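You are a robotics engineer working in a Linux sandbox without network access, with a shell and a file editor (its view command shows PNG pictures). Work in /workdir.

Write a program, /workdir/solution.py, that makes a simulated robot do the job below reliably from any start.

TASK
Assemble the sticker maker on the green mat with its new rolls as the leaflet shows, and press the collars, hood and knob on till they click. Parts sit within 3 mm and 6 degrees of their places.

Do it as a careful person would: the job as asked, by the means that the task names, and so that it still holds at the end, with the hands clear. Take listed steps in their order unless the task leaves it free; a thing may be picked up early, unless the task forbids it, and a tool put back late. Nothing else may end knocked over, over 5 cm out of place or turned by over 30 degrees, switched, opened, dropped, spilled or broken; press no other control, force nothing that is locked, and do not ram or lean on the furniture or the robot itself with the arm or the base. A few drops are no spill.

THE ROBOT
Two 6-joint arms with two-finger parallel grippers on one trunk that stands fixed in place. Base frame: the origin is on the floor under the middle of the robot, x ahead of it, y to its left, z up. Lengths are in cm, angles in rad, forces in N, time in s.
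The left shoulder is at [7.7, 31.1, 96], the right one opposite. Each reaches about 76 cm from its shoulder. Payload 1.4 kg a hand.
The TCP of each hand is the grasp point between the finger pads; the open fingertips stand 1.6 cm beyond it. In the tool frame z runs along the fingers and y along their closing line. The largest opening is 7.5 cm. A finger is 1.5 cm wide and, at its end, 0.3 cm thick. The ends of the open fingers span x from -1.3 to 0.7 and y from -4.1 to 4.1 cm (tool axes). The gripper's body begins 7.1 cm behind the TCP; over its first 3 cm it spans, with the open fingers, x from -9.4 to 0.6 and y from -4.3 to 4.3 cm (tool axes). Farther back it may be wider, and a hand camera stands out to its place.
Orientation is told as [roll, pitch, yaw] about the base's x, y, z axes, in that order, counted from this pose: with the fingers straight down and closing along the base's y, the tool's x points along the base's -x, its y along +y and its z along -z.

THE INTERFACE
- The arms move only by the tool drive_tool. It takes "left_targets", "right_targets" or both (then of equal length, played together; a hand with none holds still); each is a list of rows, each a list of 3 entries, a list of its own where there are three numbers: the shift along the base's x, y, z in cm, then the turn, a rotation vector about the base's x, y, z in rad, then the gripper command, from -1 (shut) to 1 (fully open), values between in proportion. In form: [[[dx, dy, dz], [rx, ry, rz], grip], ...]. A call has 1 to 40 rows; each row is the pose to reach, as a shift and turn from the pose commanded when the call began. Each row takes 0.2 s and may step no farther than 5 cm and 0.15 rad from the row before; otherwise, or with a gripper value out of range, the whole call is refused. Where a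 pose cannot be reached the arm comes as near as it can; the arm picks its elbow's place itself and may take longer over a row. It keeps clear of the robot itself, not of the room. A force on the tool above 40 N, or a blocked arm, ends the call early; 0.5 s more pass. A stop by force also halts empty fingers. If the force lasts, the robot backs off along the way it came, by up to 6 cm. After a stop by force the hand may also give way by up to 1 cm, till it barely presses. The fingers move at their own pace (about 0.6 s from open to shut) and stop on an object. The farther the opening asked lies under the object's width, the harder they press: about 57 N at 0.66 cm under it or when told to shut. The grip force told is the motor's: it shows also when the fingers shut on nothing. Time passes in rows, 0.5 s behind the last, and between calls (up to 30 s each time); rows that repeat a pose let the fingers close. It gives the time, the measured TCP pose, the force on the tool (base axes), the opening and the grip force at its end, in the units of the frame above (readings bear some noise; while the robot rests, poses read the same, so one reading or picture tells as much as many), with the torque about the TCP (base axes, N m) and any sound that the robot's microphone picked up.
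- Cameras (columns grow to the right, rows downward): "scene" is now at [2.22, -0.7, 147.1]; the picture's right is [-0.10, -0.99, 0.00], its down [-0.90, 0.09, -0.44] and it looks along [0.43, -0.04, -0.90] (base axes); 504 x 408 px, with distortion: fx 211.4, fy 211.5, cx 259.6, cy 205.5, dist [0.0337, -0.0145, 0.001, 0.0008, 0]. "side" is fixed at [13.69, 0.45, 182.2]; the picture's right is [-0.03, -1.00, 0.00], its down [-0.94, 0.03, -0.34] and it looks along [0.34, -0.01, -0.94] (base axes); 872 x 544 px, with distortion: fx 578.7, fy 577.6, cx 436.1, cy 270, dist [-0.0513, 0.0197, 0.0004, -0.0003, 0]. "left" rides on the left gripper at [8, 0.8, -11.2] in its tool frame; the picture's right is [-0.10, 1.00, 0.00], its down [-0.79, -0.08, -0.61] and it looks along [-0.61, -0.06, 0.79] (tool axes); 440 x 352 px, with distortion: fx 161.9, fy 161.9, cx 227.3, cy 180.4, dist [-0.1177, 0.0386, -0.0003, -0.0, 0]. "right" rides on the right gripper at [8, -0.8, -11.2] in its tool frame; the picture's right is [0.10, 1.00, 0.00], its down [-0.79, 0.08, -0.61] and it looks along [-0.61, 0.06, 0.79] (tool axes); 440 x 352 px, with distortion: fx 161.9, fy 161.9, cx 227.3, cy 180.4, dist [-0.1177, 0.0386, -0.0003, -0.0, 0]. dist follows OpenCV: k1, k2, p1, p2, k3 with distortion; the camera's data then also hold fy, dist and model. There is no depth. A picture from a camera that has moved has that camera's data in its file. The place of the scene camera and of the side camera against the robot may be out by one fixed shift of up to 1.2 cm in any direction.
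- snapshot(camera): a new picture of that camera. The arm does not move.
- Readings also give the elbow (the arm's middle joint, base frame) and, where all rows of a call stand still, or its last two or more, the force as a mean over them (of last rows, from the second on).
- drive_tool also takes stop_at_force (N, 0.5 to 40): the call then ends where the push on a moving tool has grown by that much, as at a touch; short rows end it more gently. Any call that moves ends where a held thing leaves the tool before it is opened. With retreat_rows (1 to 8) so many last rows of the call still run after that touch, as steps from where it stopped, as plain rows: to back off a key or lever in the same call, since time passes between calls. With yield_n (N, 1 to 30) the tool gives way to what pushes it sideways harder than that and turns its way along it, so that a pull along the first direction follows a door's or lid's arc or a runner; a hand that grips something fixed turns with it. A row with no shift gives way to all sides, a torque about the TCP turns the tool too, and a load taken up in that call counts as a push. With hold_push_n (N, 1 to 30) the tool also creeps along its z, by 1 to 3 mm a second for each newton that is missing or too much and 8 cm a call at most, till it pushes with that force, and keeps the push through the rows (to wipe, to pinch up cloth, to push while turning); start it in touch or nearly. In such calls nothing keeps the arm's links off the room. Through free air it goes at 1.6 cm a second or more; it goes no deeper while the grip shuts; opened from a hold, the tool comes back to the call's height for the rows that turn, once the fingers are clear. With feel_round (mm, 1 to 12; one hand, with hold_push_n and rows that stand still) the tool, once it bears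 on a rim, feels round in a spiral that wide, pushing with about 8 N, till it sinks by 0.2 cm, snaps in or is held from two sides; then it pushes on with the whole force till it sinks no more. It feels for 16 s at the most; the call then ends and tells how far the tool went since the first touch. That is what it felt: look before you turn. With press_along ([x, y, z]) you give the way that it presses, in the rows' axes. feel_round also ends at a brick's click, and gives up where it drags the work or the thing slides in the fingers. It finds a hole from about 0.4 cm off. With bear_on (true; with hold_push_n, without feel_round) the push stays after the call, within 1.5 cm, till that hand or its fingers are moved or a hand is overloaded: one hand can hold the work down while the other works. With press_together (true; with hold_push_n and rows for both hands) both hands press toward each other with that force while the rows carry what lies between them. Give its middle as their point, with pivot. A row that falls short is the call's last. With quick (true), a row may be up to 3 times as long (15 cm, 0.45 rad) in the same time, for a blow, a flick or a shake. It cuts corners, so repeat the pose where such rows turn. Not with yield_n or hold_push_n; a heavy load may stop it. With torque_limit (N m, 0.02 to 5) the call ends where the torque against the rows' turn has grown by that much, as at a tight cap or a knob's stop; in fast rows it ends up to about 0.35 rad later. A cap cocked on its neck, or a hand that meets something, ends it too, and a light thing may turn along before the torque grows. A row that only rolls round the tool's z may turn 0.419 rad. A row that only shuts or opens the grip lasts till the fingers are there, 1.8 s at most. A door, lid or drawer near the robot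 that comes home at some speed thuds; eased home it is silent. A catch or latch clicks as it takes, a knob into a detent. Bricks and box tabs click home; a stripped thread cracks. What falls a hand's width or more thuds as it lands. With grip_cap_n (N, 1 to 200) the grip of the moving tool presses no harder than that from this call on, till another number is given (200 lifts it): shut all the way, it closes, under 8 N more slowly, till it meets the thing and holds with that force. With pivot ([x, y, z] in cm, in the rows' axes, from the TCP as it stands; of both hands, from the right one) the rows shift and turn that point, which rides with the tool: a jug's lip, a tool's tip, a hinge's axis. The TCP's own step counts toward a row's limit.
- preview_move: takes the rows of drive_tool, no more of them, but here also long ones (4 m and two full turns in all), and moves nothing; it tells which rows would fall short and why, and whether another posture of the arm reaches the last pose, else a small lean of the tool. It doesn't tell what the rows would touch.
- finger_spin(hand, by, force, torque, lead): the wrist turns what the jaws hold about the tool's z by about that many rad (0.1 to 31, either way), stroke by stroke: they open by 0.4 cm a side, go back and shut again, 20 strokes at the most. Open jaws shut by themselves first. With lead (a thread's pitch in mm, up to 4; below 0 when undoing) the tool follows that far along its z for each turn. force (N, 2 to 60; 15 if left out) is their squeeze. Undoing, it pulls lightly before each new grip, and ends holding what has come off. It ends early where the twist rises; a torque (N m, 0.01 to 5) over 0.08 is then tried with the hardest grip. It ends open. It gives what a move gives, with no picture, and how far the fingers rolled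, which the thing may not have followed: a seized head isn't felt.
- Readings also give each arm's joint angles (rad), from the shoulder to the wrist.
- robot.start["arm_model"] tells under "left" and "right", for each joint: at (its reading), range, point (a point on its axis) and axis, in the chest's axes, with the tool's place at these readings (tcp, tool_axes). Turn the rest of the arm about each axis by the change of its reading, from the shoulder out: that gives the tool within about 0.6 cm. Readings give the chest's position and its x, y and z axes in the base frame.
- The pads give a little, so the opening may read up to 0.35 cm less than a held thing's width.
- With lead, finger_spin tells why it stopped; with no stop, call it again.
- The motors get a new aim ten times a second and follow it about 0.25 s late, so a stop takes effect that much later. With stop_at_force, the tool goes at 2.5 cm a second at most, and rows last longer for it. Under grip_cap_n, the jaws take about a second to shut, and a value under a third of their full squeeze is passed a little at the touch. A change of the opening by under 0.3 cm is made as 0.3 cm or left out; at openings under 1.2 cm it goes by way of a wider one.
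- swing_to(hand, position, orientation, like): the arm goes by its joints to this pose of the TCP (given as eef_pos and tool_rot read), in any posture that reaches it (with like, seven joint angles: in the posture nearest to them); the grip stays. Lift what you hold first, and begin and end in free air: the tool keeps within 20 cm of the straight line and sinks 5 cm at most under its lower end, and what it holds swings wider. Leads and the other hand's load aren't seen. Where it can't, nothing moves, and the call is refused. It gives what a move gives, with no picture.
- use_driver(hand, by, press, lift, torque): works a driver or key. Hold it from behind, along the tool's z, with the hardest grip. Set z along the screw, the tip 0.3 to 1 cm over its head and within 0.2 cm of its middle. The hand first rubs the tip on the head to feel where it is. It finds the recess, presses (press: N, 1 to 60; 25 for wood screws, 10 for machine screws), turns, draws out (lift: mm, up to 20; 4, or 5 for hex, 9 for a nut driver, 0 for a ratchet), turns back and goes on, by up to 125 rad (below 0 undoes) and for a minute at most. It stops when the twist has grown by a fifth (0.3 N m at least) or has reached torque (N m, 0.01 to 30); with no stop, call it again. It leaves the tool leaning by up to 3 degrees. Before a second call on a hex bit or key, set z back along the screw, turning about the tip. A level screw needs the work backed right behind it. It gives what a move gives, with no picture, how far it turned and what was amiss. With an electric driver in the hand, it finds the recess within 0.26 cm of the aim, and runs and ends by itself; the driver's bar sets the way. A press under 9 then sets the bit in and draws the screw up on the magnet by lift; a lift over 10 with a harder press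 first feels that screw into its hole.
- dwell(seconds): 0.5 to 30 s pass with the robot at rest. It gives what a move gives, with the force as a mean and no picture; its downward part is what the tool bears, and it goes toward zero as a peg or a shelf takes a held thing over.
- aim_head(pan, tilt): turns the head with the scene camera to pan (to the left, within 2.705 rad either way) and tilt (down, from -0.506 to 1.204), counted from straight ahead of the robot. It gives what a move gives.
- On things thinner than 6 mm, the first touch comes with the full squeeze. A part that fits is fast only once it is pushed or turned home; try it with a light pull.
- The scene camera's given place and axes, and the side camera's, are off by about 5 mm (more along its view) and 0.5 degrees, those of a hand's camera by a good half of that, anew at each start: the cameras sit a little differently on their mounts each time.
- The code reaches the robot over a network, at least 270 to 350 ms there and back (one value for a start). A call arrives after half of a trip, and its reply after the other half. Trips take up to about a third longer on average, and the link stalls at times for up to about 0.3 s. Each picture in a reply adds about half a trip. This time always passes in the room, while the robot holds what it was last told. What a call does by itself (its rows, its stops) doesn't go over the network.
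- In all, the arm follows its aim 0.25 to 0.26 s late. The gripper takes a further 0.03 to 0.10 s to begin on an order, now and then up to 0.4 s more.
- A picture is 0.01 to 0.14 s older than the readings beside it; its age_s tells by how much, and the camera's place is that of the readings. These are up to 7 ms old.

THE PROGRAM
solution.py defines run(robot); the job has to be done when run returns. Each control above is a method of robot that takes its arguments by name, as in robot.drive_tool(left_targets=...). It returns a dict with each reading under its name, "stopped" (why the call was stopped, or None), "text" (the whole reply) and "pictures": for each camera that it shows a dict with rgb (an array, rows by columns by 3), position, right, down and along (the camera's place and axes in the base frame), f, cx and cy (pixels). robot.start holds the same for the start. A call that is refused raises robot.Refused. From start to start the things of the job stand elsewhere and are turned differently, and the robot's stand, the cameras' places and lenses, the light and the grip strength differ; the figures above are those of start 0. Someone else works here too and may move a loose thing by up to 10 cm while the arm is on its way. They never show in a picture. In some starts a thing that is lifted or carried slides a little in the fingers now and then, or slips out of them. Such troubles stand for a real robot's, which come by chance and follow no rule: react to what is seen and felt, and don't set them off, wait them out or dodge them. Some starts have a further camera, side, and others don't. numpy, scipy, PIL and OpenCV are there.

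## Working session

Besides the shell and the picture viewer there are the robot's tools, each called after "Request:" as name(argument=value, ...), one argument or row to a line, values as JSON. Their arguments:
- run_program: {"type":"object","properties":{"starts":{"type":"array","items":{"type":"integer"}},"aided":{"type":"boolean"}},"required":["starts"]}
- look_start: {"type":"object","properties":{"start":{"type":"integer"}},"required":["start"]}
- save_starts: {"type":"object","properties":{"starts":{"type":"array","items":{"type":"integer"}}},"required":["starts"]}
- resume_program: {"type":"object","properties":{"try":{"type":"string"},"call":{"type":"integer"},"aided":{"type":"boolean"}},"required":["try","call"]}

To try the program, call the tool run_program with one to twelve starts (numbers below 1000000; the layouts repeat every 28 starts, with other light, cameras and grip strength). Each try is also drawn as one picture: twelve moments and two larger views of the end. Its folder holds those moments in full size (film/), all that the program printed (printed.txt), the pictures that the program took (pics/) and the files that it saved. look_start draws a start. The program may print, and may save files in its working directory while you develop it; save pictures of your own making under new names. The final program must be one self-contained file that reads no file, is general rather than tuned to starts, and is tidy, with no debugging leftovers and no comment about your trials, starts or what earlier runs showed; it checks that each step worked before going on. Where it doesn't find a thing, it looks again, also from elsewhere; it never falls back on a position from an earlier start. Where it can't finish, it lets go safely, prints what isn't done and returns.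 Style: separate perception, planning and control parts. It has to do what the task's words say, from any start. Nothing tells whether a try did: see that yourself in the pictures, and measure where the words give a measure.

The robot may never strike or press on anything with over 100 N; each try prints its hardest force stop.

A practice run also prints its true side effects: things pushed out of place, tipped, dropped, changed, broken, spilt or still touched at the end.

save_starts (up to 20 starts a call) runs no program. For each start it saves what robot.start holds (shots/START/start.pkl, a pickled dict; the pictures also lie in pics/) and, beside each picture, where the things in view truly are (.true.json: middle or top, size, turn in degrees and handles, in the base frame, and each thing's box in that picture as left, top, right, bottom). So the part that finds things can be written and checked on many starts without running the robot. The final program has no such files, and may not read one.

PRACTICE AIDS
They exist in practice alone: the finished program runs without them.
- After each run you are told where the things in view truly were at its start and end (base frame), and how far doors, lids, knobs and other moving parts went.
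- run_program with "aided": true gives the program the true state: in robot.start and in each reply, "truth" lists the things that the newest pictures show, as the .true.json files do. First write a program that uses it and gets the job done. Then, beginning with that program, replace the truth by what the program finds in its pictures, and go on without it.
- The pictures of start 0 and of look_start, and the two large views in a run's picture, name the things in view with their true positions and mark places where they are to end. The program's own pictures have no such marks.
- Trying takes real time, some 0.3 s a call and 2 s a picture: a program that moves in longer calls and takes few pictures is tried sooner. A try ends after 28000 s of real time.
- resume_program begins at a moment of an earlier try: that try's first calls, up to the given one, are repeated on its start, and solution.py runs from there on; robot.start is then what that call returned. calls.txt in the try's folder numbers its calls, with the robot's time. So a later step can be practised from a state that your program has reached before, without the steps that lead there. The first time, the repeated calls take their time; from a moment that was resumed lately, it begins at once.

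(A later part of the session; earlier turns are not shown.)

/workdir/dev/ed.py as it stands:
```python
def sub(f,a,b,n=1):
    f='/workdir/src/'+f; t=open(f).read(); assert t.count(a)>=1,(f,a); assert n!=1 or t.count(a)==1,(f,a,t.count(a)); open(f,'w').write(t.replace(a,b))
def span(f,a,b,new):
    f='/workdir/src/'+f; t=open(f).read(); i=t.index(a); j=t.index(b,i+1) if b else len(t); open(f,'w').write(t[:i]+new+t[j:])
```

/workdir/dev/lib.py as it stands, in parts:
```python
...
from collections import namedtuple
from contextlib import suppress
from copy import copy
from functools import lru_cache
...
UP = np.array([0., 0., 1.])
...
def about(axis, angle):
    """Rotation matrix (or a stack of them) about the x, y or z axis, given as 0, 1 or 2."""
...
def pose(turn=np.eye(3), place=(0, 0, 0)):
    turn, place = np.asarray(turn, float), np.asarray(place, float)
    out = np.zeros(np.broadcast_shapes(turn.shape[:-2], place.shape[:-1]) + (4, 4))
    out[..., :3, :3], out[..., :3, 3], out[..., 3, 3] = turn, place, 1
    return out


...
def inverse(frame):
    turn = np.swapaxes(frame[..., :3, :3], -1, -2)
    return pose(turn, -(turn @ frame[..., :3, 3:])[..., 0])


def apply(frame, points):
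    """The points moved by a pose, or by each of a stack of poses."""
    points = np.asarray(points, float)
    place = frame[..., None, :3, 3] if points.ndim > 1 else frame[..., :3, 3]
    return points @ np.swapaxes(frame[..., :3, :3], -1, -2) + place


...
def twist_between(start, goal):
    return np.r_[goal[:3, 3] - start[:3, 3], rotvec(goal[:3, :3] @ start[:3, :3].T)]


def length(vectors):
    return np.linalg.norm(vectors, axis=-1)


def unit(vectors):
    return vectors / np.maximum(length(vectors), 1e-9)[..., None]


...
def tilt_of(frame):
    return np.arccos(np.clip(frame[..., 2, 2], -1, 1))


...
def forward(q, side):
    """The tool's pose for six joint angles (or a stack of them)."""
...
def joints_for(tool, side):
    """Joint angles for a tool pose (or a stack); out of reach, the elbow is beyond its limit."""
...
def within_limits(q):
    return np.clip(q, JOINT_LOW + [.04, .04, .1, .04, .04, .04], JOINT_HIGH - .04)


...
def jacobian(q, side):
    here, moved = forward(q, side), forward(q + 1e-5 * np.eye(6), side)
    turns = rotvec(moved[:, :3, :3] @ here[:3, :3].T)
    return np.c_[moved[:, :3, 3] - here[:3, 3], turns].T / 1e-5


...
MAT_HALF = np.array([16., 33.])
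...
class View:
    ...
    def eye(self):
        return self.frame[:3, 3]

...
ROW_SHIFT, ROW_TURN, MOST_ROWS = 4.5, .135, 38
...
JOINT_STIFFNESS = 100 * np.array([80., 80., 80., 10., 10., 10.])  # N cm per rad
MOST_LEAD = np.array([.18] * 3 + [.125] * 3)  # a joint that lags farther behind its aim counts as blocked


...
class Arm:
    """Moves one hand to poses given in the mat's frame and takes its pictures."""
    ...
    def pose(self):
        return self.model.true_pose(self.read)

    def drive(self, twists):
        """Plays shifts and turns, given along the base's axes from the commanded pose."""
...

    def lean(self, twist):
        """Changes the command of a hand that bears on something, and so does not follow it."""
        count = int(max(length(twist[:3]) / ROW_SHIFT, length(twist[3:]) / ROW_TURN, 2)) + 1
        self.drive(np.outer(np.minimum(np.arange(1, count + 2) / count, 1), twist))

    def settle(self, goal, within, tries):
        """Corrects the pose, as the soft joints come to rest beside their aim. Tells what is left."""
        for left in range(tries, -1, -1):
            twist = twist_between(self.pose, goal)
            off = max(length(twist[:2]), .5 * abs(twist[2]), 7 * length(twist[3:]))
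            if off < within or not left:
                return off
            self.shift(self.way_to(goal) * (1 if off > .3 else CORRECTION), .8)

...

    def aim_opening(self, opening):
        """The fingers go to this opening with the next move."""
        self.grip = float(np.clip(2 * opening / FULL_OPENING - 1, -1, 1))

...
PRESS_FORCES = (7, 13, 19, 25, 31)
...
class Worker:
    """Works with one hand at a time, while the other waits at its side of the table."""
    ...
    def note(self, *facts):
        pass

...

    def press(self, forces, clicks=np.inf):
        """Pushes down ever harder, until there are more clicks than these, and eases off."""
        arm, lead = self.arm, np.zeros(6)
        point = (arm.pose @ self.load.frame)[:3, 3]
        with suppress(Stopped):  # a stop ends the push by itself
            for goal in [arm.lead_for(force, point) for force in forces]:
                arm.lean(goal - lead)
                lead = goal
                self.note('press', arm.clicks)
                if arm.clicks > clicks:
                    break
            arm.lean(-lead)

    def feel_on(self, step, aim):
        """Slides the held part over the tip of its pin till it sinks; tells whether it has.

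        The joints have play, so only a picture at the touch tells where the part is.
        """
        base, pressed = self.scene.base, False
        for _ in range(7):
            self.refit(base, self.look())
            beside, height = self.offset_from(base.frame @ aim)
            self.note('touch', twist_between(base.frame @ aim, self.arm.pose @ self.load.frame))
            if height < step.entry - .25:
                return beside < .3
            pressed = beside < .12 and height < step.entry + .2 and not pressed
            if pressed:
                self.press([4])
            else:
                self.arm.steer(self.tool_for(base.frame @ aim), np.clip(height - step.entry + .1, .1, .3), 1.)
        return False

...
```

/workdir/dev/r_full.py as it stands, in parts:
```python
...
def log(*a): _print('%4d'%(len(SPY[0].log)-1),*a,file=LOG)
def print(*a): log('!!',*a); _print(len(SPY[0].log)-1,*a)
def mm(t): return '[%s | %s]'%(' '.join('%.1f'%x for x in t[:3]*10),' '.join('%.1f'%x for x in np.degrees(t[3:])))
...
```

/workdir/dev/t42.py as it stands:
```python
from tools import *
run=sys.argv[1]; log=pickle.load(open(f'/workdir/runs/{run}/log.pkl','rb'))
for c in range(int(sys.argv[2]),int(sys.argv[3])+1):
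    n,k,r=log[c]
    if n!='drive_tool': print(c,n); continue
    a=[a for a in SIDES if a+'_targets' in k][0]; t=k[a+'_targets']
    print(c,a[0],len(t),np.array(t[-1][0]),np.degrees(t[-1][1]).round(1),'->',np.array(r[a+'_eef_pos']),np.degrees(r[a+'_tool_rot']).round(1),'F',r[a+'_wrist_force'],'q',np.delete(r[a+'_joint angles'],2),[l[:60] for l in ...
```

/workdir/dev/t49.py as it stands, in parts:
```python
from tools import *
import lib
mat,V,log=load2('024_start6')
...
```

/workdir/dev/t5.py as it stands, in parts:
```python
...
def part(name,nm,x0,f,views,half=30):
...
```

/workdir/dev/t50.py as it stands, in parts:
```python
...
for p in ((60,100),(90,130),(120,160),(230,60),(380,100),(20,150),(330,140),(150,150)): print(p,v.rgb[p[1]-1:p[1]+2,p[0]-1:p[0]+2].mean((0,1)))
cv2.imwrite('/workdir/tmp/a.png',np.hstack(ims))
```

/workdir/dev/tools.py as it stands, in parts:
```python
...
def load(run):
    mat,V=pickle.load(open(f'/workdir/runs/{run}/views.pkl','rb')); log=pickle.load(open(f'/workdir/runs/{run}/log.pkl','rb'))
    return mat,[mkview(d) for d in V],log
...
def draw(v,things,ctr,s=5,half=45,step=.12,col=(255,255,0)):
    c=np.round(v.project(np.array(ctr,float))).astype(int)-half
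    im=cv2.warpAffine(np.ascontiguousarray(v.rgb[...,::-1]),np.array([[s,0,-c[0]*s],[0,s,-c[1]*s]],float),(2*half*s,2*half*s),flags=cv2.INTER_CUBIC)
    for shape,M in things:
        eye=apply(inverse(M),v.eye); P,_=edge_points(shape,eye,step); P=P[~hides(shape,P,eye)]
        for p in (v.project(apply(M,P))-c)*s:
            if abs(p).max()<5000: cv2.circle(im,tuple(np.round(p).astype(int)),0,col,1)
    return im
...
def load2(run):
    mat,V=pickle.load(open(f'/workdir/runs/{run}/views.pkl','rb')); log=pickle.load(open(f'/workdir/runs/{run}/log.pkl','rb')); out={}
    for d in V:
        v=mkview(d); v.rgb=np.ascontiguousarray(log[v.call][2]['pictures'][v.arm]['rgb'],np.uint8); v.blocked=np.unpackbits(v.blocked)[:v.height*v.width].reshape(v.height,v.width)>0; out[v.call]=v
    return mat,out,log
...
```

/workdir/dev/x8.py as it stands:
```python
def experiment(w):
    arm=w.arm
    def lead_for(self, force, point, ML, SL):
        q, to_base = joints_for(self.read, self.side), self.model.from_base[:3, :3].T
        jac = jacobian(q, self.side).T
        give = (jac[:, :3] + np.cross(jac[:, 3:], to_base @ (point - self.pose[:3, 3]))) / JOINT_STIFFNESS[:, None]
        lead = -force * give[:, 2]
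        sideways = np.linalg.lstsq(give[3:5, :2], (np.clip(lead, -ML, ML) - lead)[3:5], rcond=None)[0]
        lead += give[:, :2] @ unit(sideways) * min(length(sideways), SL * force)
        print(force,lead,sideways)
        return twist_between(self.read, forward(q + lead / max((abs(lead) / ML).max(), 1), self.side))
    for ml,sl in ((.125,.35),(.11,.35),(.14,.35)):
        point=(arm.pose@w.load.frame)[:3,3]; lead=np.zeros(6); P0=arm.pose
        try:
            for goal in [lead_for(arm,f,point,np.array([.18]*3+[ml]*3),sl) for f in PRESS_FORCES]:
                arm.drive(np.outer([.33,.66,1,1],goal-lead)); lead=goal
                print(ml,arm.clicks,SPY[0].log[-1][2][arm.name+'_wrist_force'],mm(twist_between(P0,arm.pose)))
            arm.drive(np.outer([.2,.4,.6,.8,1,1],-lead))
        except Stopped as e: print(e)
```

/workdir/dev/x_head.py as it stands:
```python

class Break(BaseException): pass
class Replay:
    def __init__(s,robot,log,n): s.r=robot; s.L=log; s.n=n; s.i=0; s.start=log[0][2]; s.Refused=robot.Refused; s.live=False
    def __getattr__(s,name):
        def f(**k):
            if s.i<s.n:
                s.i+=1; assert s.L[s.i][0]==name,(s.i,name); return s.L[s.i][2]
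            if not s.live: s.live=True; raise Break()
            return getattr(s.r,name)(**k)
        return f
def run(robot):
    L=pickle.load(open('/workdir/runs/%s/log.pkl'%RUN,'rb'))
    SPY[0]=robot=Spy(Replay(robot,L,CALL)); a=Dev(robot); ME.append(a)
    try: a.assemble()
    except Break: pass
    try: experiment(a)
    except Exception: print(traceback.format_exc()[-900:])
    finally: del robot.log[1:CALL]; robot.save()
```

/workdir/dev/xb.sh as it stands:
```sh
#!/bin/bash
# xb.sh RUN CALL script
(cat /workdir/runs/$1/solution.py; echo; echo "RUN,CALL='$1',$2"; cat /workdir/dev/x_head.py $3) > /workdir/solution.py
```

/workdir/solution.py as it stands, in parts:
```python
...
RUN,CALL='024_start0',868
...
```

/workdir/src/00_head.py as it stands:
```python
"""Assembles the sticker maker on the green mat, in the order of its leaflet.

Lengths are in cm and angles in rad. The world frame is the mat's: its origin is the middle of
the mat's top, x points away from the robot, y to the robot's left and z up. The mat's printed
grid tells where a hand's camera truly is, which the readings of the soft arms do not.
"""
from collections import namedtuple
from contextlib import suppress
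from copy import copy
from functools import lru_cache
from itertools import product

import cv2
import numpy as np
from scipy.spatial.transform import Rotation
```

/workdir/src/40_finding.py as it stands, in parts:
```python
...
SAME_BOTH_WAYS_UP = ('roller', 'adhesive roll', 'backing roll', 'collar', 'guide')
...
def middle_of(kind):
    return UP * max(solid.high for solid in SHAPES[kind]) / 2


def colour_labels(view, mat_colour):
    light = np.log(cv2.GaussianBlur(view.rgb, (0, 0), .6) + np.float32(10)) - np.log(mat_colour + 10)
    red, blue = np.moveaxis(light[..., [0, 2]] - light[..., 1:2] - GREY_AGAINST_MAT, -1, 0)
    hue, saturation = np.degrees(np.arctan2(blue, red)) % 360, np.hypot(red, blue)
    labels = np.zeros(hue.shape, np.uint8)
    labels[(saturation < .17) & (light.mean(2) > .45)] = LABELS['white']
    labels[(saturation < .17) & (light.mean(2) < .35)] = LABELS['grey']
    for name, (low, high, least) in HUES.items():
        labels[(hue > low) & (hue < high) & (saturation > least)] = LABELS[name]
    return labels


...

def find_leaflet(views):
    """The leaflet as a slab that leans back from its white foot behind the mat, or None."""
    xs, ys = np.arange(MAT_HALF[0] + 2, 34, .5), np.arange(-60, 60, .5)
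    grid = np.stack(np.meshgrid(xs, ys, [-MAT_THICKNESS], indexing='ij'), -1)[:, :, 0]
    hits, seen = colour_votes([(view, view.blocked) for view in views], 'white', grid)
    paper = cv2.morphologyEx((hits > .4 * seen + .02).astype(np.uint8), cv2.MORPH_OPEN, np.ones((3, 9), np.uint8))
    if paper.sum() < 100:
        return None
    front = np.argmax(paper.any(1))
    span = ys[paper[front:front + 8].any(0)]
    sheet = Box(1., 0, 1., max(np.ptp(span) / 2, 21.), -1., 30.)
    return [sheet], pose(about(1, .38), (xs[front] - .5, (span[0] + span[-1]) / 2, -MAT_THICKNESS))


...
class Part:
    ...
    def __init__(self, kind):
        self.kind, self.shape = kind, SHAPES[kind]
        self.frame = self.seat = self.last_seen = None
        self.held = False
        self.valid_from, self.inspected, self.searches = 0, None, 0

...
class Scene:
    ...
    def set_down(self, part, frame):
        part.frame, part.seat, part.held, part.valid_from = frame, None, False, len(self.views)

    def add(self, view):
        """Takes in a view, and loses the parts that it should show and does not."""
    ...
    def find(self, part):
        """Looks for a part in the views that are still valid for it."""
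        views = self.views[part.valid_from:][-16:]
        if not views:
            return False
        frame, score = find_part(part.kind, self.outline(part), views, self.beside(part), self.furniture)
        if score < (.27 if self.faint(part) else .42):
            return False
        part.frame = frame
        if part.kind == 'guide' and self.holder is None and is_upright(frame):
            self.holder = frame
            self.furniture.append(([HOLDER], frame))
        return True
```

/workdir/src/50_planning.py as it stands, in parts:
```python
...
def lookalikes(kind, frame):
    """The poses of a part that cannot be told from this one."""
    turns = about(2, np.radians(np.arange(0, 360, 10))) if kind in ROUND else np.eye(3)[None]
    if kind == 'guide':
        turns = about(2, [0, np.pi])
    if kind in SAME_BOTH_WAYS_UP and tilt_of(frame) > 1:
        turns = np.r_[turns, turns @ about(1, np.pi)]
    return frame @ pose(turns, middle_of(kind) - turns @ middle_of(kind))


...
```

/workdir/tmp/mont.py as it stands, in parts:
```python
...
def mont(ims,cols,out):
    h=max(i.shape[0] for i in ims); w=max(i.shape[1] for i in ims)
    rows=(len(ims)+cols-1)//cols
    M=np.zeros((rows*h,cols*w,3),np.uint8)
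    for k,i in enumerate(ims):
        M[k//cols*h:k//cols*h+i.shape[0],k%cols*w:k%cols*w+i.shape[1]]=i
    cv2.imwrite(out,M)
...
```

```bash
cd /workdir/dev; python t42.py 024_start0 866 878 | cut -c1-190;  python t42.py 024_start0 729 745 | cut -c1-190; python t42.py 024_start13 495 499| cut -c1-190;  python t42.py 024_start3 368 374| cut -c1-190
```

```text
866 l 4 [-1.23  0.7  -2.37] [2.1 3.7 0.4] -> [62.1   1.83 82.88] [ -4.3 -43.5 -46.9] F [0.4, -0.7, 1.5] q [ 0.39  1.14  0.81  0.51  1.21 -0.33] [] 
867 l 4 [ 1.23 -0.7   2.37] [-2.1 -3.7 -0.4] -> [62.33  1.68 83.27] [ -4.2 -44.2 -46.9] F [-0.8, 0.8, -0.9] q [ 0.39  1.13  0.81  0.5   1.21 -0.32] [] 
868 l 4 [ 0.12 -0.   -0.51] [-0.   0.  -0.2] -> [62.41  1.64 83.43] [ -4.3 -44.4 -47. ] F [-2.7, 2.3, 0.5] q [ 0.39  1.14  0.79  0.51  1.21 -0.32] [] 
869 l 4 [-3.04  1.71 -5.31] [4.9 8.7 0.8] -> [62.12  1.93 82.73] [ -4.3 -43.2 -47. ] F [-0.5, 1.0, 6.4] q [ 0.39  1.14  0.8   0.52  1.21 -0.33] [] 
870 l 4 [-3.01  1.64 -4.02] [4.3 7.4 0.5] -> [62.52  1.63 83.17] [ -4.1 -44.4 -47.3] F [1.1, -0.4, -0.3] q [ 0.39  1.15  0.79  0.5   1.2  -0.33] [] stopped in row 4 (left hand): the arm was 
871 snapshot
872 l 4 [-0.09  0.07 -0.36] [0. 0. 0.] -> [62.39  1.71 82.92] [ -4.1 -44.3 -47.3] F [1.5, 0.0, 1.8] q [ 0.39  1.14  0.81  0.49  1.21 -0.33] [] 
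873 l 4 [-3.07  1.72 -5.29] [4.9 8.6 0.8] -> [62.25  1.73 82.71] [ -3.9 -43.3 -47.3] F [2.1, -0.2, 8.0] q [ 0.39  1.16  0.78  0.52  1.22 -0.33] [] 
874 l 4 [-3.03  1.65 -4.  ] [4.3 7.4 0.5] -> [62.62  1.68 83.12] [ -4.2 -44.8 -47.2] F [2.0, -1.0, -0.2] q [ 0.39  1.15  0.8   0.49  1.2  -0.33] [] stopped in row 4 (left hand): the arm was 
875 snapshot
876 l 4 [-0.17  0.07 -0.33] [0.3 0.2 0. ] -> [62.51  1.84 82.93] [ -3.8 -44.4 -47.2] F [-0.5, -0.2, 0.7] q [ 0.39  1.14  0.81  0.49  1.21 -0.33] [] 
877 l 4 [-3.1   1.72 -5.31] [4.9 8.7 0.8] -> [62.42  1.97 82.67] [ -3.7 -43.7 -47.2] F [0.8, 0.5, 9.2] q [ 0.39  1.15  0.8   0.5   1.22 -0.33] [] 
878 l 4 [-3.06  1.64 -4.01] [4.3 7.4 0.5] -> [62.51  1.57 82.92] [ -4.  -44.6 -47.2] F [0.4, 0.1, -0.9] q [ 0.39  1.15  0.81  0.48  1.21 -0.33] ['heard: snap'] stopped in row 4 (left hand): 
729 r 4 [0.84 0.7  1.9 ] [ 2.3 -2.7  0.6] -> [57.17 -2.35 83.84] [-10.2 -46.8  99.1] F [-5.9, -1.4, -0.4] q [ 0.35  1.05  0.92  0.73  0.84 -1.13] [] 
730 r 4 [ 0.18 -0.02 -0.33] [-0.4  0.2 -0.2] -> [57.26 -2.32 83.88] [ -9.7 -46.6  98.6] F [-2.3, -0.9, -2.3] q [ 0.36  1.06  0.89  0.75  0.84 -1.13] [] 
731 r 4 [-2.06 -1.69 -4.32] [-5.5  6.2 -1.3] -> [57.18 -2.35 83.66] [ -9.3 -46.3  98.3] F [0.8, -0.5, 3.9] q [ 0.36  1.07  0.89  0.76  0.84 -1.13] [] 
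732 r 4 [-2.07 -1.58 -3.37] [-4.9  5.2 -0.8] -> [57.05 -2.55 83.29] [ -8.7 -46.   97.9] F [1.5, 0.3, 10.8] q [ 0.35  1.07  0.89  0.76  0.85 -1.13] [] 
733 r 4 [-2.31 -1.69 -3.03] [-4.9  5.2 -0.5] -> [56.8  -2.48 83.12] [ -8.3 -45.8  97.5] F [3.5, 1.8, 16.4] q [ 0.36  1.06  0.92  0.75  0.85 -1.13] [] 
734 r 4 [-2.32 -0.86 -2.47] [-3.4  4.4  0.5] -> [57.1  -2.08 83.78] [-10.2 -47.4  99.2] F [-0.5, -0.5, -0.4] q [ 0.36  1.05  0.93  0.72  0.83 -1.12] [] stopped in row 4 (right hand): the arm
735 snapshot
736 r 3 [ 0.16  0.09 -0.24] [-1.1  0.1 -0.2] -> [57.09 -1.93 83.55] [ -9.5 -45.8  98.4] F [-0.1, 0.8, 1.2] q [ 0.37  1.07  0.89  0.75  0.86 -1.12] [] 
737 r 4 [-2.1  -1.71 -4.3 ] [-5.5  6.2 -1.3] -> [57.05 -1.91 83.26] [ -9.  -44.9  97.9] F [3.3, 1.0, 9.8] q [ 0.37  1.08  0.88  0.76  0.87 -1.11] [] 
738 r 4 [-2.09 -1.6  -3.35] [-4.8  5.2 -0.8] -> [56.88 -2.04 82.98] [ -8.3 -44.8  97.2] F [3.8, 1.6, 14.1] q [ 0.37  1.08  0.89  0.76  0.87 -1.11] [] 
739 r 4 [-2.33 -1.7  -3.01] [-4.9  5.2 -0.5] -> [57.19 -1.73 83.47] [ -9.2 -45.7  98. ] F [-0.4, -0.1, -1.0] q [ 0.37  1.08  0.87  0.76  0.86 -1.11] [] stopped in row 4 (right hand): the arm
740 snapshot
741 r 3 [ 0.08 -0.15  0.  ] [ 0.  -0.1  0.2] -> [57.2  -1.85 83.42] [ -9.1 -45.6  97.9] F [-1.0, -0.8, -0.6] q [ 0.37  1.08  0.87  0.76  0.86 -1.11] [] 
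742 r 4 [-2.09 -1.71 -4.3 ] [-5.5  6.1 -1.2] -> [57.18 -1.93 83.11] [ -8.1 -45.   97. ] F [0.9, 1.4, 7.0] q [ 0.37  1.1   0.85  0.78  0.87 -1.11] [] 
743 r 4 [-2.09 -1.6  -3.35] [-4.8  5.2 -0.8] -> [57.12 -2.   82.92] [ -7.4 -44.8  96.5] F [3.2, 0.7, 14.4] q [ 0.37  1.11  0.83  0.8   0.87 -1.11] [] 
744 r 4 [-2.32 -1.7  -3.01] [-4.9  5.2 -0.5] -> [56.81 -1.89 82.57] [ -6.7 -44.6  96. ] F [3.4, 1.2, 18.8] q [ 0.37  1.11  0.84  0.79  0.87 -1.11] ['heard: snap'] 
745 r 4 [ 6.49  5.01 10.67] [ 15.2 -16.5   2.4] -> [57.23 -1.8  83.3 ] [ -8.9 -45.5  97.5] F [-0.3, 0.5, 0.1] q [ 0.37  1.09  0.87  0.75  0.87 -1.1 ] [] 
495 l 4 [ 0.97 -0.86  1.92] [-2.4 -2.7 -0.1] -> [51.58 -8.4  82.7 ] [ -1.9 -32.5 -47.4] F [1.0, -1.2, 0.9] q [ 0.68  1.1   0.82  0.67  1.46 -0.13] [] 
496 l 3 [ 0.01  0.03 -0.2 ] [-0.   0.   0.1] -> [51.6  -8.37 82.65] [ -1.9 -32.4 -47.4] F [0.7, 0.2, 1.8] q [ 0.68  1.1   0.82  0.67  1.46 -0.13] [] 
497 l 4 [-2.36  2.08 -4.32] [5.7 6.3 0.2] -> [51.61 -8.19 82.39] [ -2.1 -32.1 -47.3] F [1.0, -0.8, 8.9] q [ 0.67  1.1   0.82  0.67  1.46 -0.13] [] 
498 l 4 [-2.24  1.96 -3.29] [4.9 5.4 0.1] -> [51.35 -8.17 82.12] [ -2.1 -31.5 -47.4] F [-3.0, 1.7, 11.8] q [ 0.68  1.11  0.82  0.68  1.46 -0.13] [] 
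499 l 4 [-2.39  2.09 -2.89] [4.9 5.4 0.1] -> [51.7  -8.47 82.58] [ -2.  -32.8 -47.4] F [-1.1, -0.4, -2.6] q [ 0.68  1.1   0.82  0.66  1.45 -0.13] ['heard: snap'] stopped in row 4 (left hand)
368 l 6 [-0.11  0.03 -1.14] [0.3 0.3 0.1] -> [54.32 11.24 81.91] [  7.7 -38.2  17.8] F [0.1, 0.7, 1.1] q [0.49 0.85 1.32 0.57 2.13 0.73] [] 
369 l 5 [-0.13  0.07 -0.59] [-0.1  0.4 -0.1] -> [54.31 11.4  81.47] [  7.6 -38.2  18. ] F [0.2, 0.2, 0.3] q [0.49 0.86 1.33 0.55 2.13 0.73] [] 
370 l 4 [-2.59  0.54 -3.32] [ 0.8  7.  -0.8] -> [54.14 11.32 81.05] [  7.8 -37.6  17.9] F [-0.3, 1.0, 8.8] q [0.49 0.87 1.33 0.56 2.13 0.74] [] 
371 l 4 [-2.41  0.55 -2.57] [ 0.6  6.  -0.4] -> [54.06 11.29 80.95] [  7.9 -37.3  17.8] F [-0.7, 1.3, 14.1] q [0.49 0.87 1.33 0.56 2.13 0.74] [] 
372 l 4 [-2.56  0.62 -2.29] [ 0.6  6.1 -0.2] -> [53.88 11.4  80.88] [  8.4 -36.9  17.5] F [-2.8, 2.1, 20.9] q [0.49 0.87 1.32 0.57 2.13 0.74] [] 
373 l 4 [-2.68  0.68 -2.  ] [0.6 6.1 0. ] -> [53.47 11.59 80.3 ] [  9.3 -36.   17. ] F [-1.1, 1.7, 25.8] q [0.49 0.88 1.33 0.58 2.12 0.74] [] 
374 l 4 [-0.86  0.86 -1.09] [0.8 2.  0.7] -> [54.44 11.6  81.12] [  8.1 -38.6  18.5] F [-0.5, -0.7, 2.0] q [0.49 0.87 1.33 0.55 2.15 0.74] [] stopped in row 4 (left hand): the arm was blocke
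```

```bash
cd /workdir/dev; sed -i 's/for ml,sl in ((.125,.35),(.11,.35),(.14,.35)):/for ml,sl,R in ((.18,.35,[.5,1]),(.18,.35,[.33,.66,1]),(.14,.35,[.5,1]),(.18,.35,[.2,.4,.6,.8,1])):/; s/arm.drive(np.outer(\[.33,.66,1,1\],goal-lead))/arm.drive(np.outer(R,goal-lead))/; /print(force,lead/d; s/print(ml,arm.clicks/print(ml,len(R),arm.clicks/; s/except Stopped as e: print(e)/except Stopped as e: print(str(e)[25:80])/' x8.py; ./xb.sh 024_start0 868 x8.py
```

```text
(no output)
```

Request:
resume_program(
  try="024_start0",
  call=868,
  aided=true,
)

```text
start 0: the program ran to its end; ended at 1566 s after 8 calls; force stops 0; side effects: sm knob is still touched; picture: runs/035_start0/film.png
truly, at the start (base frame, cm): sticker maker base middle [62.2, -4.1, 77.8], turned -16.0 degrees; adhesive roll middle [55.5, 19.4, 76.8], turned -180.0 degrees; pinch roller middle [39.9, -4.6, 76.8], turned -124.0 degrees; backing paper roll middle [47.7, 11.1, 76.8], turned -178.0 degrees; pinch roller middle [68.1, 18.9, 76.8], turned 40.0 degrees; take-up spool middle [47.0, 27.4, 78.2], turned -85.0 degrees; exit guide middle [44.5, -8.0, 76.9], turned -90.0 degrees; retaining collar middle [38.3, 25.3, 75.0], turned -49.0 degrees; retaining collar middle [39.5, 14.7, 75.4], turned 162.0 degrees; clear hood middle [61.0, -24.2, 78.5], turned -90.0 degrees; winding knob middle [41.4, -18.8, 75.8], turned -122.0 degrees
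truly, at the end (base frame, cm): sticker maker base middle [56.9, -2.0, 77.8], turned -1.0 degrees; adhesive roll middle [52.0, 1.4, 77.8], turned 163.0 degrees; pinch roller middle [58.1, -1.0, 77.8], turned -90.0 degrees; backing paper roll middle [51.8, -5.1, 77.8], turned 178.0 degrees; pinch roller middle [49.2, -13.9, 76.8], turned -26.0 degrees; take-up spool middle [62.5, 1.3, 79.2], turned -142.0 degrees; exit guide middle [62.1, -3.6, 78.2], turned 179.0 degrees; retaining collar middle [43.3, 6.4, 75.4], turned -156.0 degrees; retaining collar middle [52.0, 1.5, 80.3], turned 157.0 degrees; clear hood middle [56.4, -25.5, 78.5], turned -27.0 degrees; winding knob middle [63.4, 0.2, 83.6], turned -118.0 degrees; green project board middle [55.0, -2.0, 74.9], turned -90.0 degrees; sticker maker leaflet middle [91.9, -1.5, 87.3], turned -84.0 degrees
286 Note: the roller does not go onto its place.
535 The collar is no longer where it was.
535 Note: the collar has been moved.
614 Note: the right hand was stopped (stopped in row 6 (right hand): the held thing left the tool; the commanded pose is now the measured one).
614 Note: the hood slipped out of the fingers.
869 0.18 2 1 [-4.6, 1.1, 7.2] [3.1 1.4 1.4 | 0.1 -1.0 -0.0]
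870  (stopped in row 2 (left hand): the arm was blocked; th
871 0.18 3 1 [2.0, -1.2, 7.7] [-4.2 4.7 -5.8 | 1.4 1.3 0.5]
872  (stopped in row 3 (left hand): the arm was blocked; th
873 0.14 2 1 [-0.2, -0.8, 8.4] [-5.2 4.1 -6.7 | 1.3 1.6 0.2]
874  (stopped in row 2 (left hand): the arm was blocked; th
875 0.18 5 1 [-0.8, 0.8, 8.2] [-4.5 4.7 -6.9 | 1.6 1.7 0.5]
876  (stopped in row 5 (left hand): the arm was blocked; th
```

```bash
cd /workdir/dev; cat > x8.py <<'E'
def experiment(w):
    arm=w.arm
    def lead_for(self, force, point):
        q, to_base = joints_for(self.read, self.side), self.model.from_base[:3, :3].T
        jac = jacobian(q, self.side).T
        give = (jac[:, :3] + np.cross(jac[:, 3:], to_base @ (point - self.pose[:3, 3]))) / JOINT_STIFFNESS[:, None]
        return q,-force * give[:, 2]
    P0=arm.pose
    for f in (7,13,19,25,31):
        point=(arm.pose@w.load.frame)[:3,3]; q,lead=lead_for(arm,f,point)
        n=int(abs(lead).sum()/.09)+2; s=np.r_[np.linspace(0,1,n+1)[1:],1,1,np.linspace(1,0,n+1)[1:],0]
        try: arm.drive([twist_between(forward(q,arm.side),p) for p in forward(q+np.outer(s,lead),arm.side)])
        except Stopped as e: print(str(e)[25:80],len(s))
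        print(f,lead,arm.clicks,SPY[0].log[-1][2][arm.name+'_wrist_force'],mm(twist_between(P0,arm.pose)))
    print(SPY[0].log[-1][2]['text'][:300])
E
./xb.sh 024_start0 868 x8.py
```

```text
(no output)
```

Request:
resume_program(
  try="024_start0",
  call=868,
  aided=true,
)

```text
start 0: the program ran to its end; ended at 1570 s after 5 calls; force stops 0; side effects: sm knob is still touched; sm knob does not stay where it was left; picture: runs/036_start0/film.png
truly, at the start (base frame, cm): sticker maker base middle [62.2, -4.1, 77.8], turned -16.0 degrees; adhesive roll middle [55.5, 19.4, 76.8], turned -180.0 degrees; pinch roller middle [39.9, -4.6, 76.8], turned -124.0 degrees; backing paper roll middle [47.7, 11.1, 76.8], turned -178.0 degrees; pinch roller middle [68.1, 18.9, 76.8], turned 40.0 degrees; take-up spool middle [47.0, 27.4, 78.2], turned -85.0 degrees; exit guide middle [44.5, -8.0, 76.9], turned -90.0 degrees; retaining collar middle [38.3, 25.3, 75.0], turned -49.0 degrees; retaining collar middle [39.5, 14.7, 75.4], turned 162.0 degrees; clear hood middle [61.0, -24.2, 78.5], turned -90.0 degrees; winding knob middle [41.4, -18.8, 75.8], turned -122.0 degrees
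truly, at the end (base frame, cm): sticker maker base middle [56.9, -2.0, 77.8], turned -1.0 degrees; adhesive roll middle [52.0, 1.4, 77.8], turned 163.0 degrees; pinch roller middle [58.1, -1.0, 77.8], turned -90.0 degrees; backing paper roll middle [51.8, -5.2, 77.8], turned 178.0 degrees; pinch roller middle [49.2, -13.9, 76.8], turned -26.0 degrees; take-up spool middle [62.5, 1.3, 79.2], turned -142.0 degrees; exit guide middle [62.1, -3.6, 78.2], turned 179.0 degrees; retaining collar middle [43.3, 6.4, 75.4], turned -156.0 degrees; retaining collar middle [52.0, 1.5, 80.3], turned 157.0 degrees; clear hood middle [56.4, -25.5, 78.5], turned -27.0 degrees; winding knob middle [63.5, 0.4, 84.3], turned -118.0 degrees; green project board middle [55.0, -2.0, 74.9], turned -90.0 degrees; sticker maker leaflet middle [91.9, -1.5, 87.3], turned -84.0 degrees
286 Note: the roller does not go onto its place.
535 The collar is no longer where it was.
535 Note: the collar has been moved.
614 Note: the right hand was stopped (stopped in row 6 (right hand): the held thing left the tool; the commanded pose is now the measured one).
614 Note: the hood slipped out of the fingers.
869 7 [-0.    0.05  0.03  0.09  0.03 -0.  ] 1 [2.6, -1.7, 0.8] [3.1 -3.7 4.8 | -0.5 -1.5 -0.7]
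870 13 [-0.    0.1   0.06  0.17  0.05 -0.  ] 1 [1.2, 0.5, 0.7] [6.3 -4.7 4.8 | -0.5 -1.4 -0.5]
871 19 [ 0.    0.15  0.09  0.25  0.07 -0.  ] 1 [1.3, 0.2, 1.2] [6.3 -3.6 4.5 | -0.8 -1.9 -0.5]
872  (stopped in row 13 (left hand): the arm was blocked; t 23
872 25 [-0.    0.19  0.12  0.33  0.09 -0.  ] 1 [-2.8, 0.8, -0.1] [10.8 -6.7 13.3 | -1.3 -3.6 -0.4]
873  (stopped in row 11 (left hand): the arm was blocked; t 27
873 31 [ 0.    0.24  0.15  0.43  0.11 -0.  ] 1 [-2.3, 1.2, 0.7] [10.8 -7.6 16.1 | -0.6 -2.3 -0.2]
873 time_s: 1569.7
left_eef_pos: [63.52, 0.89, 85.02]
left_tool_rot: [-0.043, -0.81, -0.846]
left_wrist_force: [-2.3, 1.2, 0.7]
left_ft_torque: [-0.04, -0.01, 0.0]
left_grip_width: 3.25
left_finger_force: 57.1
left_joint angles: [0.398, 1.169, 0.0, 0.688, 0.541, 1.211, -0.325]
left_elbow: [30.2, 19.8, 1
```

```bash
cd /workdir/dev; cat > /tmp/e2.py <<'E'
import sys; sys.path.insert(0,'/workdir/dev')
from ed import *
sub('60_arm.py',"MOST_LEAD = np.array([.18] * 3 + [.125] * 3)  # a joint that lags farther behind its aim counts as blocked\n","")
span('60_arm.py',"    def lead_for(self","    def aim_opening",'''    def lead_for(self, force, point):
        """How far the command must lead the hand to push straight down at a point, as the joints give."""
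        q = joints_for(self.read, self.side)
        jac = jacobian(q, self.side).T
        arm = self.model.from_base[:3, :3].T @ (point - self.pose[:3, 3])
        torques = -force * (jac[:, :3] + np.cross(jac[:, 3:], arm))[:, 2]
        return twist_between(self.read, forward(within_limits(q + torques / JOINT_STIFFNESS), self.side))

''')
span('70_skills.py',"    def press(self","    def feel_on",'''    def press(self, forces, clicks=np.inf):
        """Pushes down ever harder, until there are more clicks than these, and eases off."""
        arm, lead = self.arm, np.zeros(6)
        point = (arm.pose @ self.load.frame)[:3, 3]
        for goal in [arm.lead_for(force, point) for force in forces]:
            lead = goal * arm.lean(goal - lead)
            self.note('press', arm.clicks)
            if arm.clicks > clicks:
                break
        arm.lean(-lead)

''')
span('60_arm.py',"    def lean(self","    def settle(self",'''    def lean(self, twist):
        """Changes the command of a hand that bears on something; tells whether the push still stands."""
        count = int(max(length(twist[:3]) / ROW_SHIFT, length(twist[3:]) / ROW_TURN, 2)) + 1
        try:
            self.drive(np.outer(np.minimum(np.arange(1, count + 2) / count, 1), twist))
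        except Stopped:
            return False
        return True

''')
sub('00_head.py',"from contextlib import suppress\n","")
E
python /tmp/e2.py; grep -n suppress ../src/*; python build.py; cat > x8.py <<'E'
def experiment(w):
    import lib
    arm=w.arm; Arm.lead_for=lib.Arm.lead_for; Arm.lean=lib.Arm.lean; lib.Stopped=Stopped; Worker.press=lib.Worker.press
    P0=arm.pose; c=arm.clicks
    w.press(PRESS_FORCES,c); print(arm.clicks-c,mm(twist_between(P0,arm.pose)))
    w.press(PRESS_FORCES); print(arm.clicks-c,mm(twist_between(P0,arm.pose)))
    for n,k,r in SPY[0].log[CALL+1:]: print(r[arm.name+'_wrist_force'],(r['stopped'] or '')[:50],'snap' in r['text'])
E
sed -i 's/^    import lib/    import types; lib=types.ModuleType("lib"); exec(LIB,lib.__dict__)/' x8.py; (echo "LIB=r'''"; sed "s/'''/\"\"\"/g" lib.py; echo "'''") >> x8.py; ./xb.sh 024_start0 868 x8.py
```

```text
2111 lines
```

Request:
resume_program(
  try="024_start0",
  call=868,
  aided=true,
)

```text
start 0: the program ran to its end; ended at 1577 s after 12 calls; force stops 0; side effects: sm knob is still touched; picture: runs/037_start0/film.png
truly, at the start (base frame, cm): sticker maker base middle [62.2, -4.1, 77.8], turned -16.0 degrees; adhesive roll middle [55.5, 19.4, 76.8], turned -180.0 degrees; pinch roller middle [39.9, -4.6, 76.8], turned -124.0 degrees; backing paper roll middle [47.7, 11.1, 76.8], turned -178.0 degrees; pinch roller middle [68.1, 18.9, 76.8], turned 40.0 degrees; take-up spool middle [47.0, 27.4, 78.2], turned -85.0 degrees; exit guide middle [44.5, -8.0, 76.9], turned -90.0 degrees; retaining collar middle [38.3, 25.3, 75.0], turned -49.0 degrees; retaining collar middle [39.5, 14.7, 75.4], turned 162.0 degrees; clear hood middle [61.0, -24.2, 78.5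], turned -90.0 degrees; winding knob middle [41.4, -18.8, 75.8], turned -122.0 degrees
truly, at the end (base frame, cm): sticker maker base middle [57.0, -2.0, 77.8], turned -2.0 degrees; adhesive roll middle [52.0, 1.5, 77.8], turned 163.0 degrees; pinch roller middle [58.1, -0.9, 77.8], turned -89.0 degrees; backing paper roll middle [51.8, -5.0, 77.8], turned 178.0 degrees; pinch roller middle [49.2, -13.9, 76.8], turned -26.0 degrees; take-up spool middle [62.6, 1.3, 79.2], turned -143.0 degrees; exit guide middle [62.2, -3.7, 78.2], turned 178.0 degrees; retaining collar middle [43.3, 6.4, 75.4], turned -156.0 degrees; retaining collar middle [52.0, 1.5, 80.3], turned 156.0 degrees; clear hood middle [56.4, -25.5, 78.5], turned -27.0 degrees; winding knob middle [62.6, 1.3, 82.3], turned -117.0 degrees; green project board middle [55.0, -2.0, 74.9], turned -90.0 degrees; sticker maker leaflet middle [91.9, -1.5, 87.3], turned -84.0 degrees
286 Note: the roller does not go onto its place.
535 The collar is no longer where it was.
535 Note: the collar has been moved.
614 Note: the right hand was stopped (stopped in row 6 (right hand): the held thing left the tool; the commanded pose is now the measured one).
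614 Note: the hood slipped out of the fingers.
874 1 [-3.8 5.6 -5.0 | 2.8 -0.5 0.2]
880 1 [-0.3 5.2 -7.0 | 2.4 1.3 1.7]
880 [-0.3, -0.8, 7.6]  False
880 [2.0, -0.2, -0.6] stopped in row 4 (left hand): the arm was blocked; False
880 [-1.4, 0.4, 0.3] stopped in row 5 (left hand): the arm was blocked; False
880 [-2.4, 0.8, 0.1] stopped in row 6 (left hand): the arm was blocked; False
880 [-4.5, 0.8, 0.7] stopped in row 7 (left hand): the arm was blocked; True
880 [-3.1, 1.1, -0.6]  False
880 [-1.3, 1.2, 9.5]  False
880 [1.9, 0.0, 0.2] stopped in row 4 (left hand): the arm was blocked; False
880 [-1.8, 0.8, 1.9] stopped in row 5 (left hand): the arm was blocked; False
880 [-3.5, 2.4, 0.3] stopped in row 6 (left hand): the arm was blocked; False
880 [-7.9, 4.2, 2.9] stopped in row 7 (left hand): the arm was blocked; False
880 [-2.0, 0.5, 1.8]  False
```

```bash
cd /workdir/dev; sed -n 30,60p tools.py; grep -E "inhand|seated|LEG" ../runs/024_start15/log.txt | awk '/LEG guide/{exit} {print}' | cut -c1-120 | sed 's/  */ /g' | awk '!/inhand/ || NR%3==0'; cat ../tmp/mont.py
```

```text
def truth_things(log,mat):
    Mt=truth_mat(log,mat); out=[]
    for t in alltruth(log):
        if t['name'] in KIND: out.append((KIND[t['name']],apply(inverse(Mt),t['centre']),np.radians(t['yaw'])-yaw_of(Mt),t['tilt']))
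    return out
def load2(run):
    mat,V=pickle.load(open(f'/workdir/runs/{run}/views.pkl','rb')); log=pickle.load(open(f'/workdir/runs/{run}/log.pkl','rb')); out={}
    for d in V:
        v=mkview(d); v.rgb=np.ascontiguousarray(log[v.call][2]['pictures'][v.arm]['rgb'],np.uint8); v.blocked=np.unpackbits(v.blocked)[:v.height*v.width].reshape(v.height,v.width)>0; out[v.call]=v
    return mat,out,log
def tr(log,call,name,mat):
    return [(apply(inverse(mat),t['centre']),t['tilt'],t['yaw']) for t in log[call][2].get('truth') or [] if name in t['name']]
def shot(v,ctr,s=5,half=45,kinds=None):
    th=[(SHAPES[k],f) for k,f in v.things if f is not None and (kinds is None or k in kinds)]
    if v.load: th.append((SHAPES[v.load[0]],v.frame@inverse(v.mount)@v.load[1]))
    if ctr is None: ctr=(v.frame@inverse(v.mount))[:3,3]
    im=draw(v,th,ctr,s,half,.25); cv2.putText(im,str(v.call),(4,16),0,.6,(0,255,255),2); return im
 32 LEG roller left c4.8 w2.0 take y-24 p15 [-6.46 10.3 ] t0 put y-30 p15 [ 4.57 -1.2 ] t0 
 47 inhand w1.87 T(-1.2 -0.7 0.4 t0/0) 
 60 seated roller [-0.3 -0.4 -0.8 | 0.1 0.4 -0.0] 0.85 n49 T(-1.2 0.0 0.7 t0/0) [0.85, 0.43, 0.43, 0.43, 0.43, 0.32
 66 LEG roller left c5.1 w2.0 take y-20 p15 [-6.48 10.31] t0 put y-0 p15 [ 2.46 -1.19] t0 
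 81 LEG roller left c12.3 w2.0 take y-10 p45 [20.11 8.08] t90 put y100 p-45 [ 2. 28.] t0 relay
 99 inhand w1.88 T(1.2 0.2 3.4 t179/1) 
 106 LEG roller left c5.1 w2.0 take y-0 p15 [ 2.1 28.08] t0 put y-0 p15 [ 2.46 -1.19] t0 
 117 inhand w1.84 T(1.6 -0.1 0.4 t179/1) 
 135 seated roller [-0.4 -0.2 -0.0 | -0.1 0.1 -0.0] 0.81 n52 T(-0.5 -0.6 -0.1 t180/0) [0.81, 0.8, 0.52, 0.44, 0.45, 
import sys,cv2,numpy as np
def mont(ims,cols,out):
    h=max(i.shape[0] for i in ims); w=max(i.shape[1] for i in ims)
    rows=(len(ims)+cols-1)//cols
    M=np.zeros((rows*h,cols*w,3),np.uint8)
    for k,i in enumerate(ims):
        M[k//cols*h:k//cols*h+i.shape[0],k%cols*w:k%cols*w+i.shape[1]]=i
    cv2.imwrite(out,M)
if __name__=='__main__':
    out=sys.argv[1]; cols=int(sys.argv[2]); s=float(sys.argv[3])
    ims=[]
    for p in sys.argv[4:]:
        i=cv2.resize(cv2.imread(p),None,fx=s,fy=s,interpolation=cv2.INTER_CUBIC if s>1 else cv2.INTER_AREA)
        cv2.putText(i,p[-28:],(3,12),0,0.4,(0,255,255),1); ims.append(i)
    mont(ims,cols,out)
```

```bash
cd /workdir/dev; cat > t55.py <<'E'
from tools import *
mat,V,log=load2('024_start15'); ims=[]
for c,v in V.items():
    if 33<=c<=48 or 73<=c<=120:
        fr=[f for k,f in v.things if k=='roller' and f is not None]
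        if v.load: fr=[v.frame@inverse(v.mount)@v.load[1]]
        f=min(fr,key=lambda f:length(f[:3,3]-v.eye))
        e=min([apply(f,UP*z) for z in (0,3.8)],key=lambda p:length(p-v.eye))
        if length(e-v.eye)>22: continue
        im=draw(v,[],e,6,16); im=np.clip(im.astype(float)*1.8,0,255).astype(np.uint8); cv2.putText(im,str(c),(4,16),0,.6,(0,255,255),2); ims.append(im)
mont(ims[:24],6,'/workdir/tmp/a.png')
E
python t55.py
```

```text
(no output)
```

View /workdir/tmp/a.png

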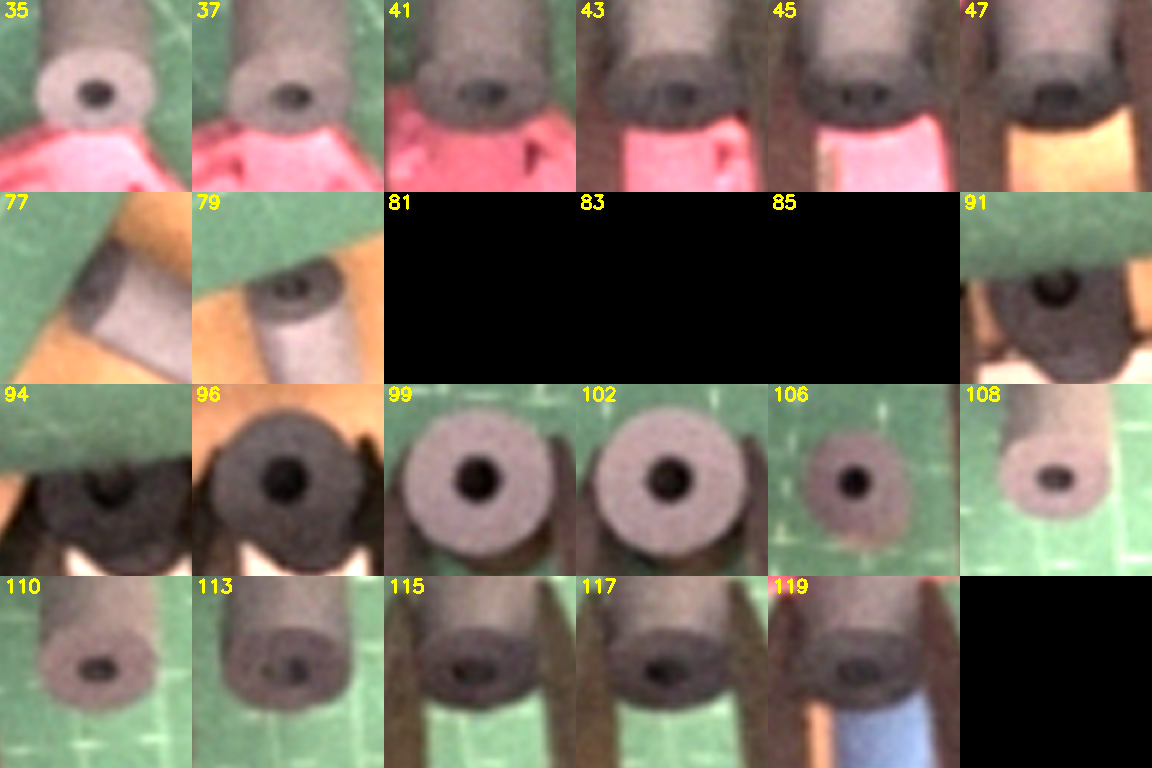

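```bash
cd /workdir/dev; cat > /tmp/e3.py <<'E'
import sys; sys.path.insert(0,'/workdir/dev')
from ed import *
sub('50_planning.py',"""    if kind in SAME_BOTH_WAYS_UP and tilt_of(frame) > 1:
        turns = np.r_[turns, turns @ about(1, np.pi)]
    return frame @ pose(turns, middle_of(kind) - turns @ middle_of(kind))""","""    return frame @ about_middle(kind, turns)""")
sub('40_finding.py',"def colour_labels(",'''def about_middle(kind, turns):
    return pose(turns, middle_of(kind) - turns @ middle_of(kind))


def colour_labels(''')
sub('40_finding.py',"def find_leaflet(",'''def right_way_round(kind, frame, former):
    """Tells the ends of a lying part apart, where they look alike.

    Its top points as it did in its former pose, or else away from the mat that it has toppled off.
    """
    middle = apply(frame, middle_of(kind))[:2]
    way = former[:2, 2] + .3 * unit(middle - np.clip(middle, 3 - MAT_HALF, MAT_HALF - 3))
    if kind in ENDS_ALIKE and tilt_of(frame) > 1 and frame[:2, 2] @ way < 0:
        return frame @ about_middle(kind, about(1, np.pi))
    return frame


def find_leaflet(''')
sub('40_finding.py',"SAME_BOTH_WAYS_UP","ENDS_ALIKE",0)
sub('40_finding.py',"""        self.frame = self.seat = self.last_seen = None
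        self.held = False
""","""        self.frame = self.seat = self.last_seen = None
        self.former, self.held = np.eye(4), False
""")
sub('40_finding.py',"""        part.frame, part.seat, part.held, part.valid_from = frame, None, False, len(self.views)
""","""        part.frame, part.seat, part.held, part.valid_from = frame, None, False, len(self.views)
        part.former = part.former if frame is None else frame
""")
sub('40_finding.py',"""        part.frame = frame
        if part.kind == 'guide'""","""        part.frame = part.former = right_way_round(part.kind, frame, part.former)
        if part.kind == 'guide'""")
E
python /tmp/e3.py; python build.py; cat t46.py; ls ../shots | head -40 | paste -sd' '; python - <<'E'
import sys; sys.path.insert(0,'/workdir/tmp')
import cv2,glob,numpy as np
from mont import mont
ims=[]
for s in (4,9,18):
    f=glob.glob('/workdir/shots/%d/pics/*side.png'%s) or glob.glob('/workdir/shots/%d/pics/*scene.png'%s); im=cv2.imread(f[0]); print(f,im.shape)
    ims.append(cv2.resize(im[110:420,200:680] if 'side' in f[0] else im[100:270,130:390],(720,465),interpolation=cv2.INTER_CUBIC))
mont(ims,2,'/workdir/tmp/a.png')
E
```

```text
2126 lines
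from t17 import *
def st(leg,T):
    q=leg.arm.model.joints(T@leg.hold.frame); return 'p%.0f e%.2f'%(np.degrees(np.arccos(-(T@leg.hold.frame)[2,2])),q[2]),q[2],wrist_lever(q,leg.arm.side)
def one(s):
    sc,arms,mat=scene_of(s); out='%d: base %s'%(s,apply(mat,sc.base.frame[:3,3])[:2].round())
    goals,costs=base_goals(sc,arms); leg=plan_leg(sc,sc.base,goals,arms,costs) if len(goals) else None
    if leg: out+=' ->%s (%s c%.0f)'%(apply(mat,leg.put[:3,3])[:2].round(),st(leg,leg.take)[0],leg.cost); sc.base.frame=leg.put
    elif len(goals): out+=' NOLEG'
    n=0
    for step in STEPS:
        for it in range(4):
            goals=lookalikes(step.kind,sc.base.frame@step.seat)
            c=[(plan_leg(sc,p,goals,arms),p) for p in sc.parts if p.kind==step.kind and p.seat is None]
            c=[x for x in c if x[0]]
            if not c: out+=' [%s FAIL]'%step.kind; p=[p for p in sc.parts if p.kind==step.kind and p.seat is None][0]; p.seat=step.seat; p.frame=None; break
            leg,p=min(c,key=lambda x:x[0].cost); n+=1
            a,b=st(leg,leg.take),st(leg,leg.put)
            if a[1]<.68: out+=' |%s take %s'%(step.kind[:3],a[0])
            if b[1]<.68 or leg.last and step.clicks and b[2]>7.5: out+=' |%s put %s L%.0f'%(step.kind[:3],b[0],b[2])
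            if leg.last: p.seat=step.seat; p.frame=None; break
            p.frame=leg.put if tilt_of(leg.put)>1 else flat_pose(*leg.put[:2,3],0,yaw_of(leg.put))
    return out+'  legs %d'%n
if __name__=='__main__':
    from multiprocessing import Pool
    for o in Pool(2).imap(one,[int(a) for a in sys.argv[1:]] or range(28)): print(o,flush=True)
0 1 10 11 12 13 14 15 16 17 18 19 2 20 21 22 23 24 25 26 27 3 4 5 6 7 8 9
['/workdir/shots/4/pics/000_side.png'] (544, 872, 3)
['/workdir/shots/9/pics/000_side.png'] (544, 872, 3)
['/workdir/shots/18/pics/000_side.png'] (544, 872, 3)
```

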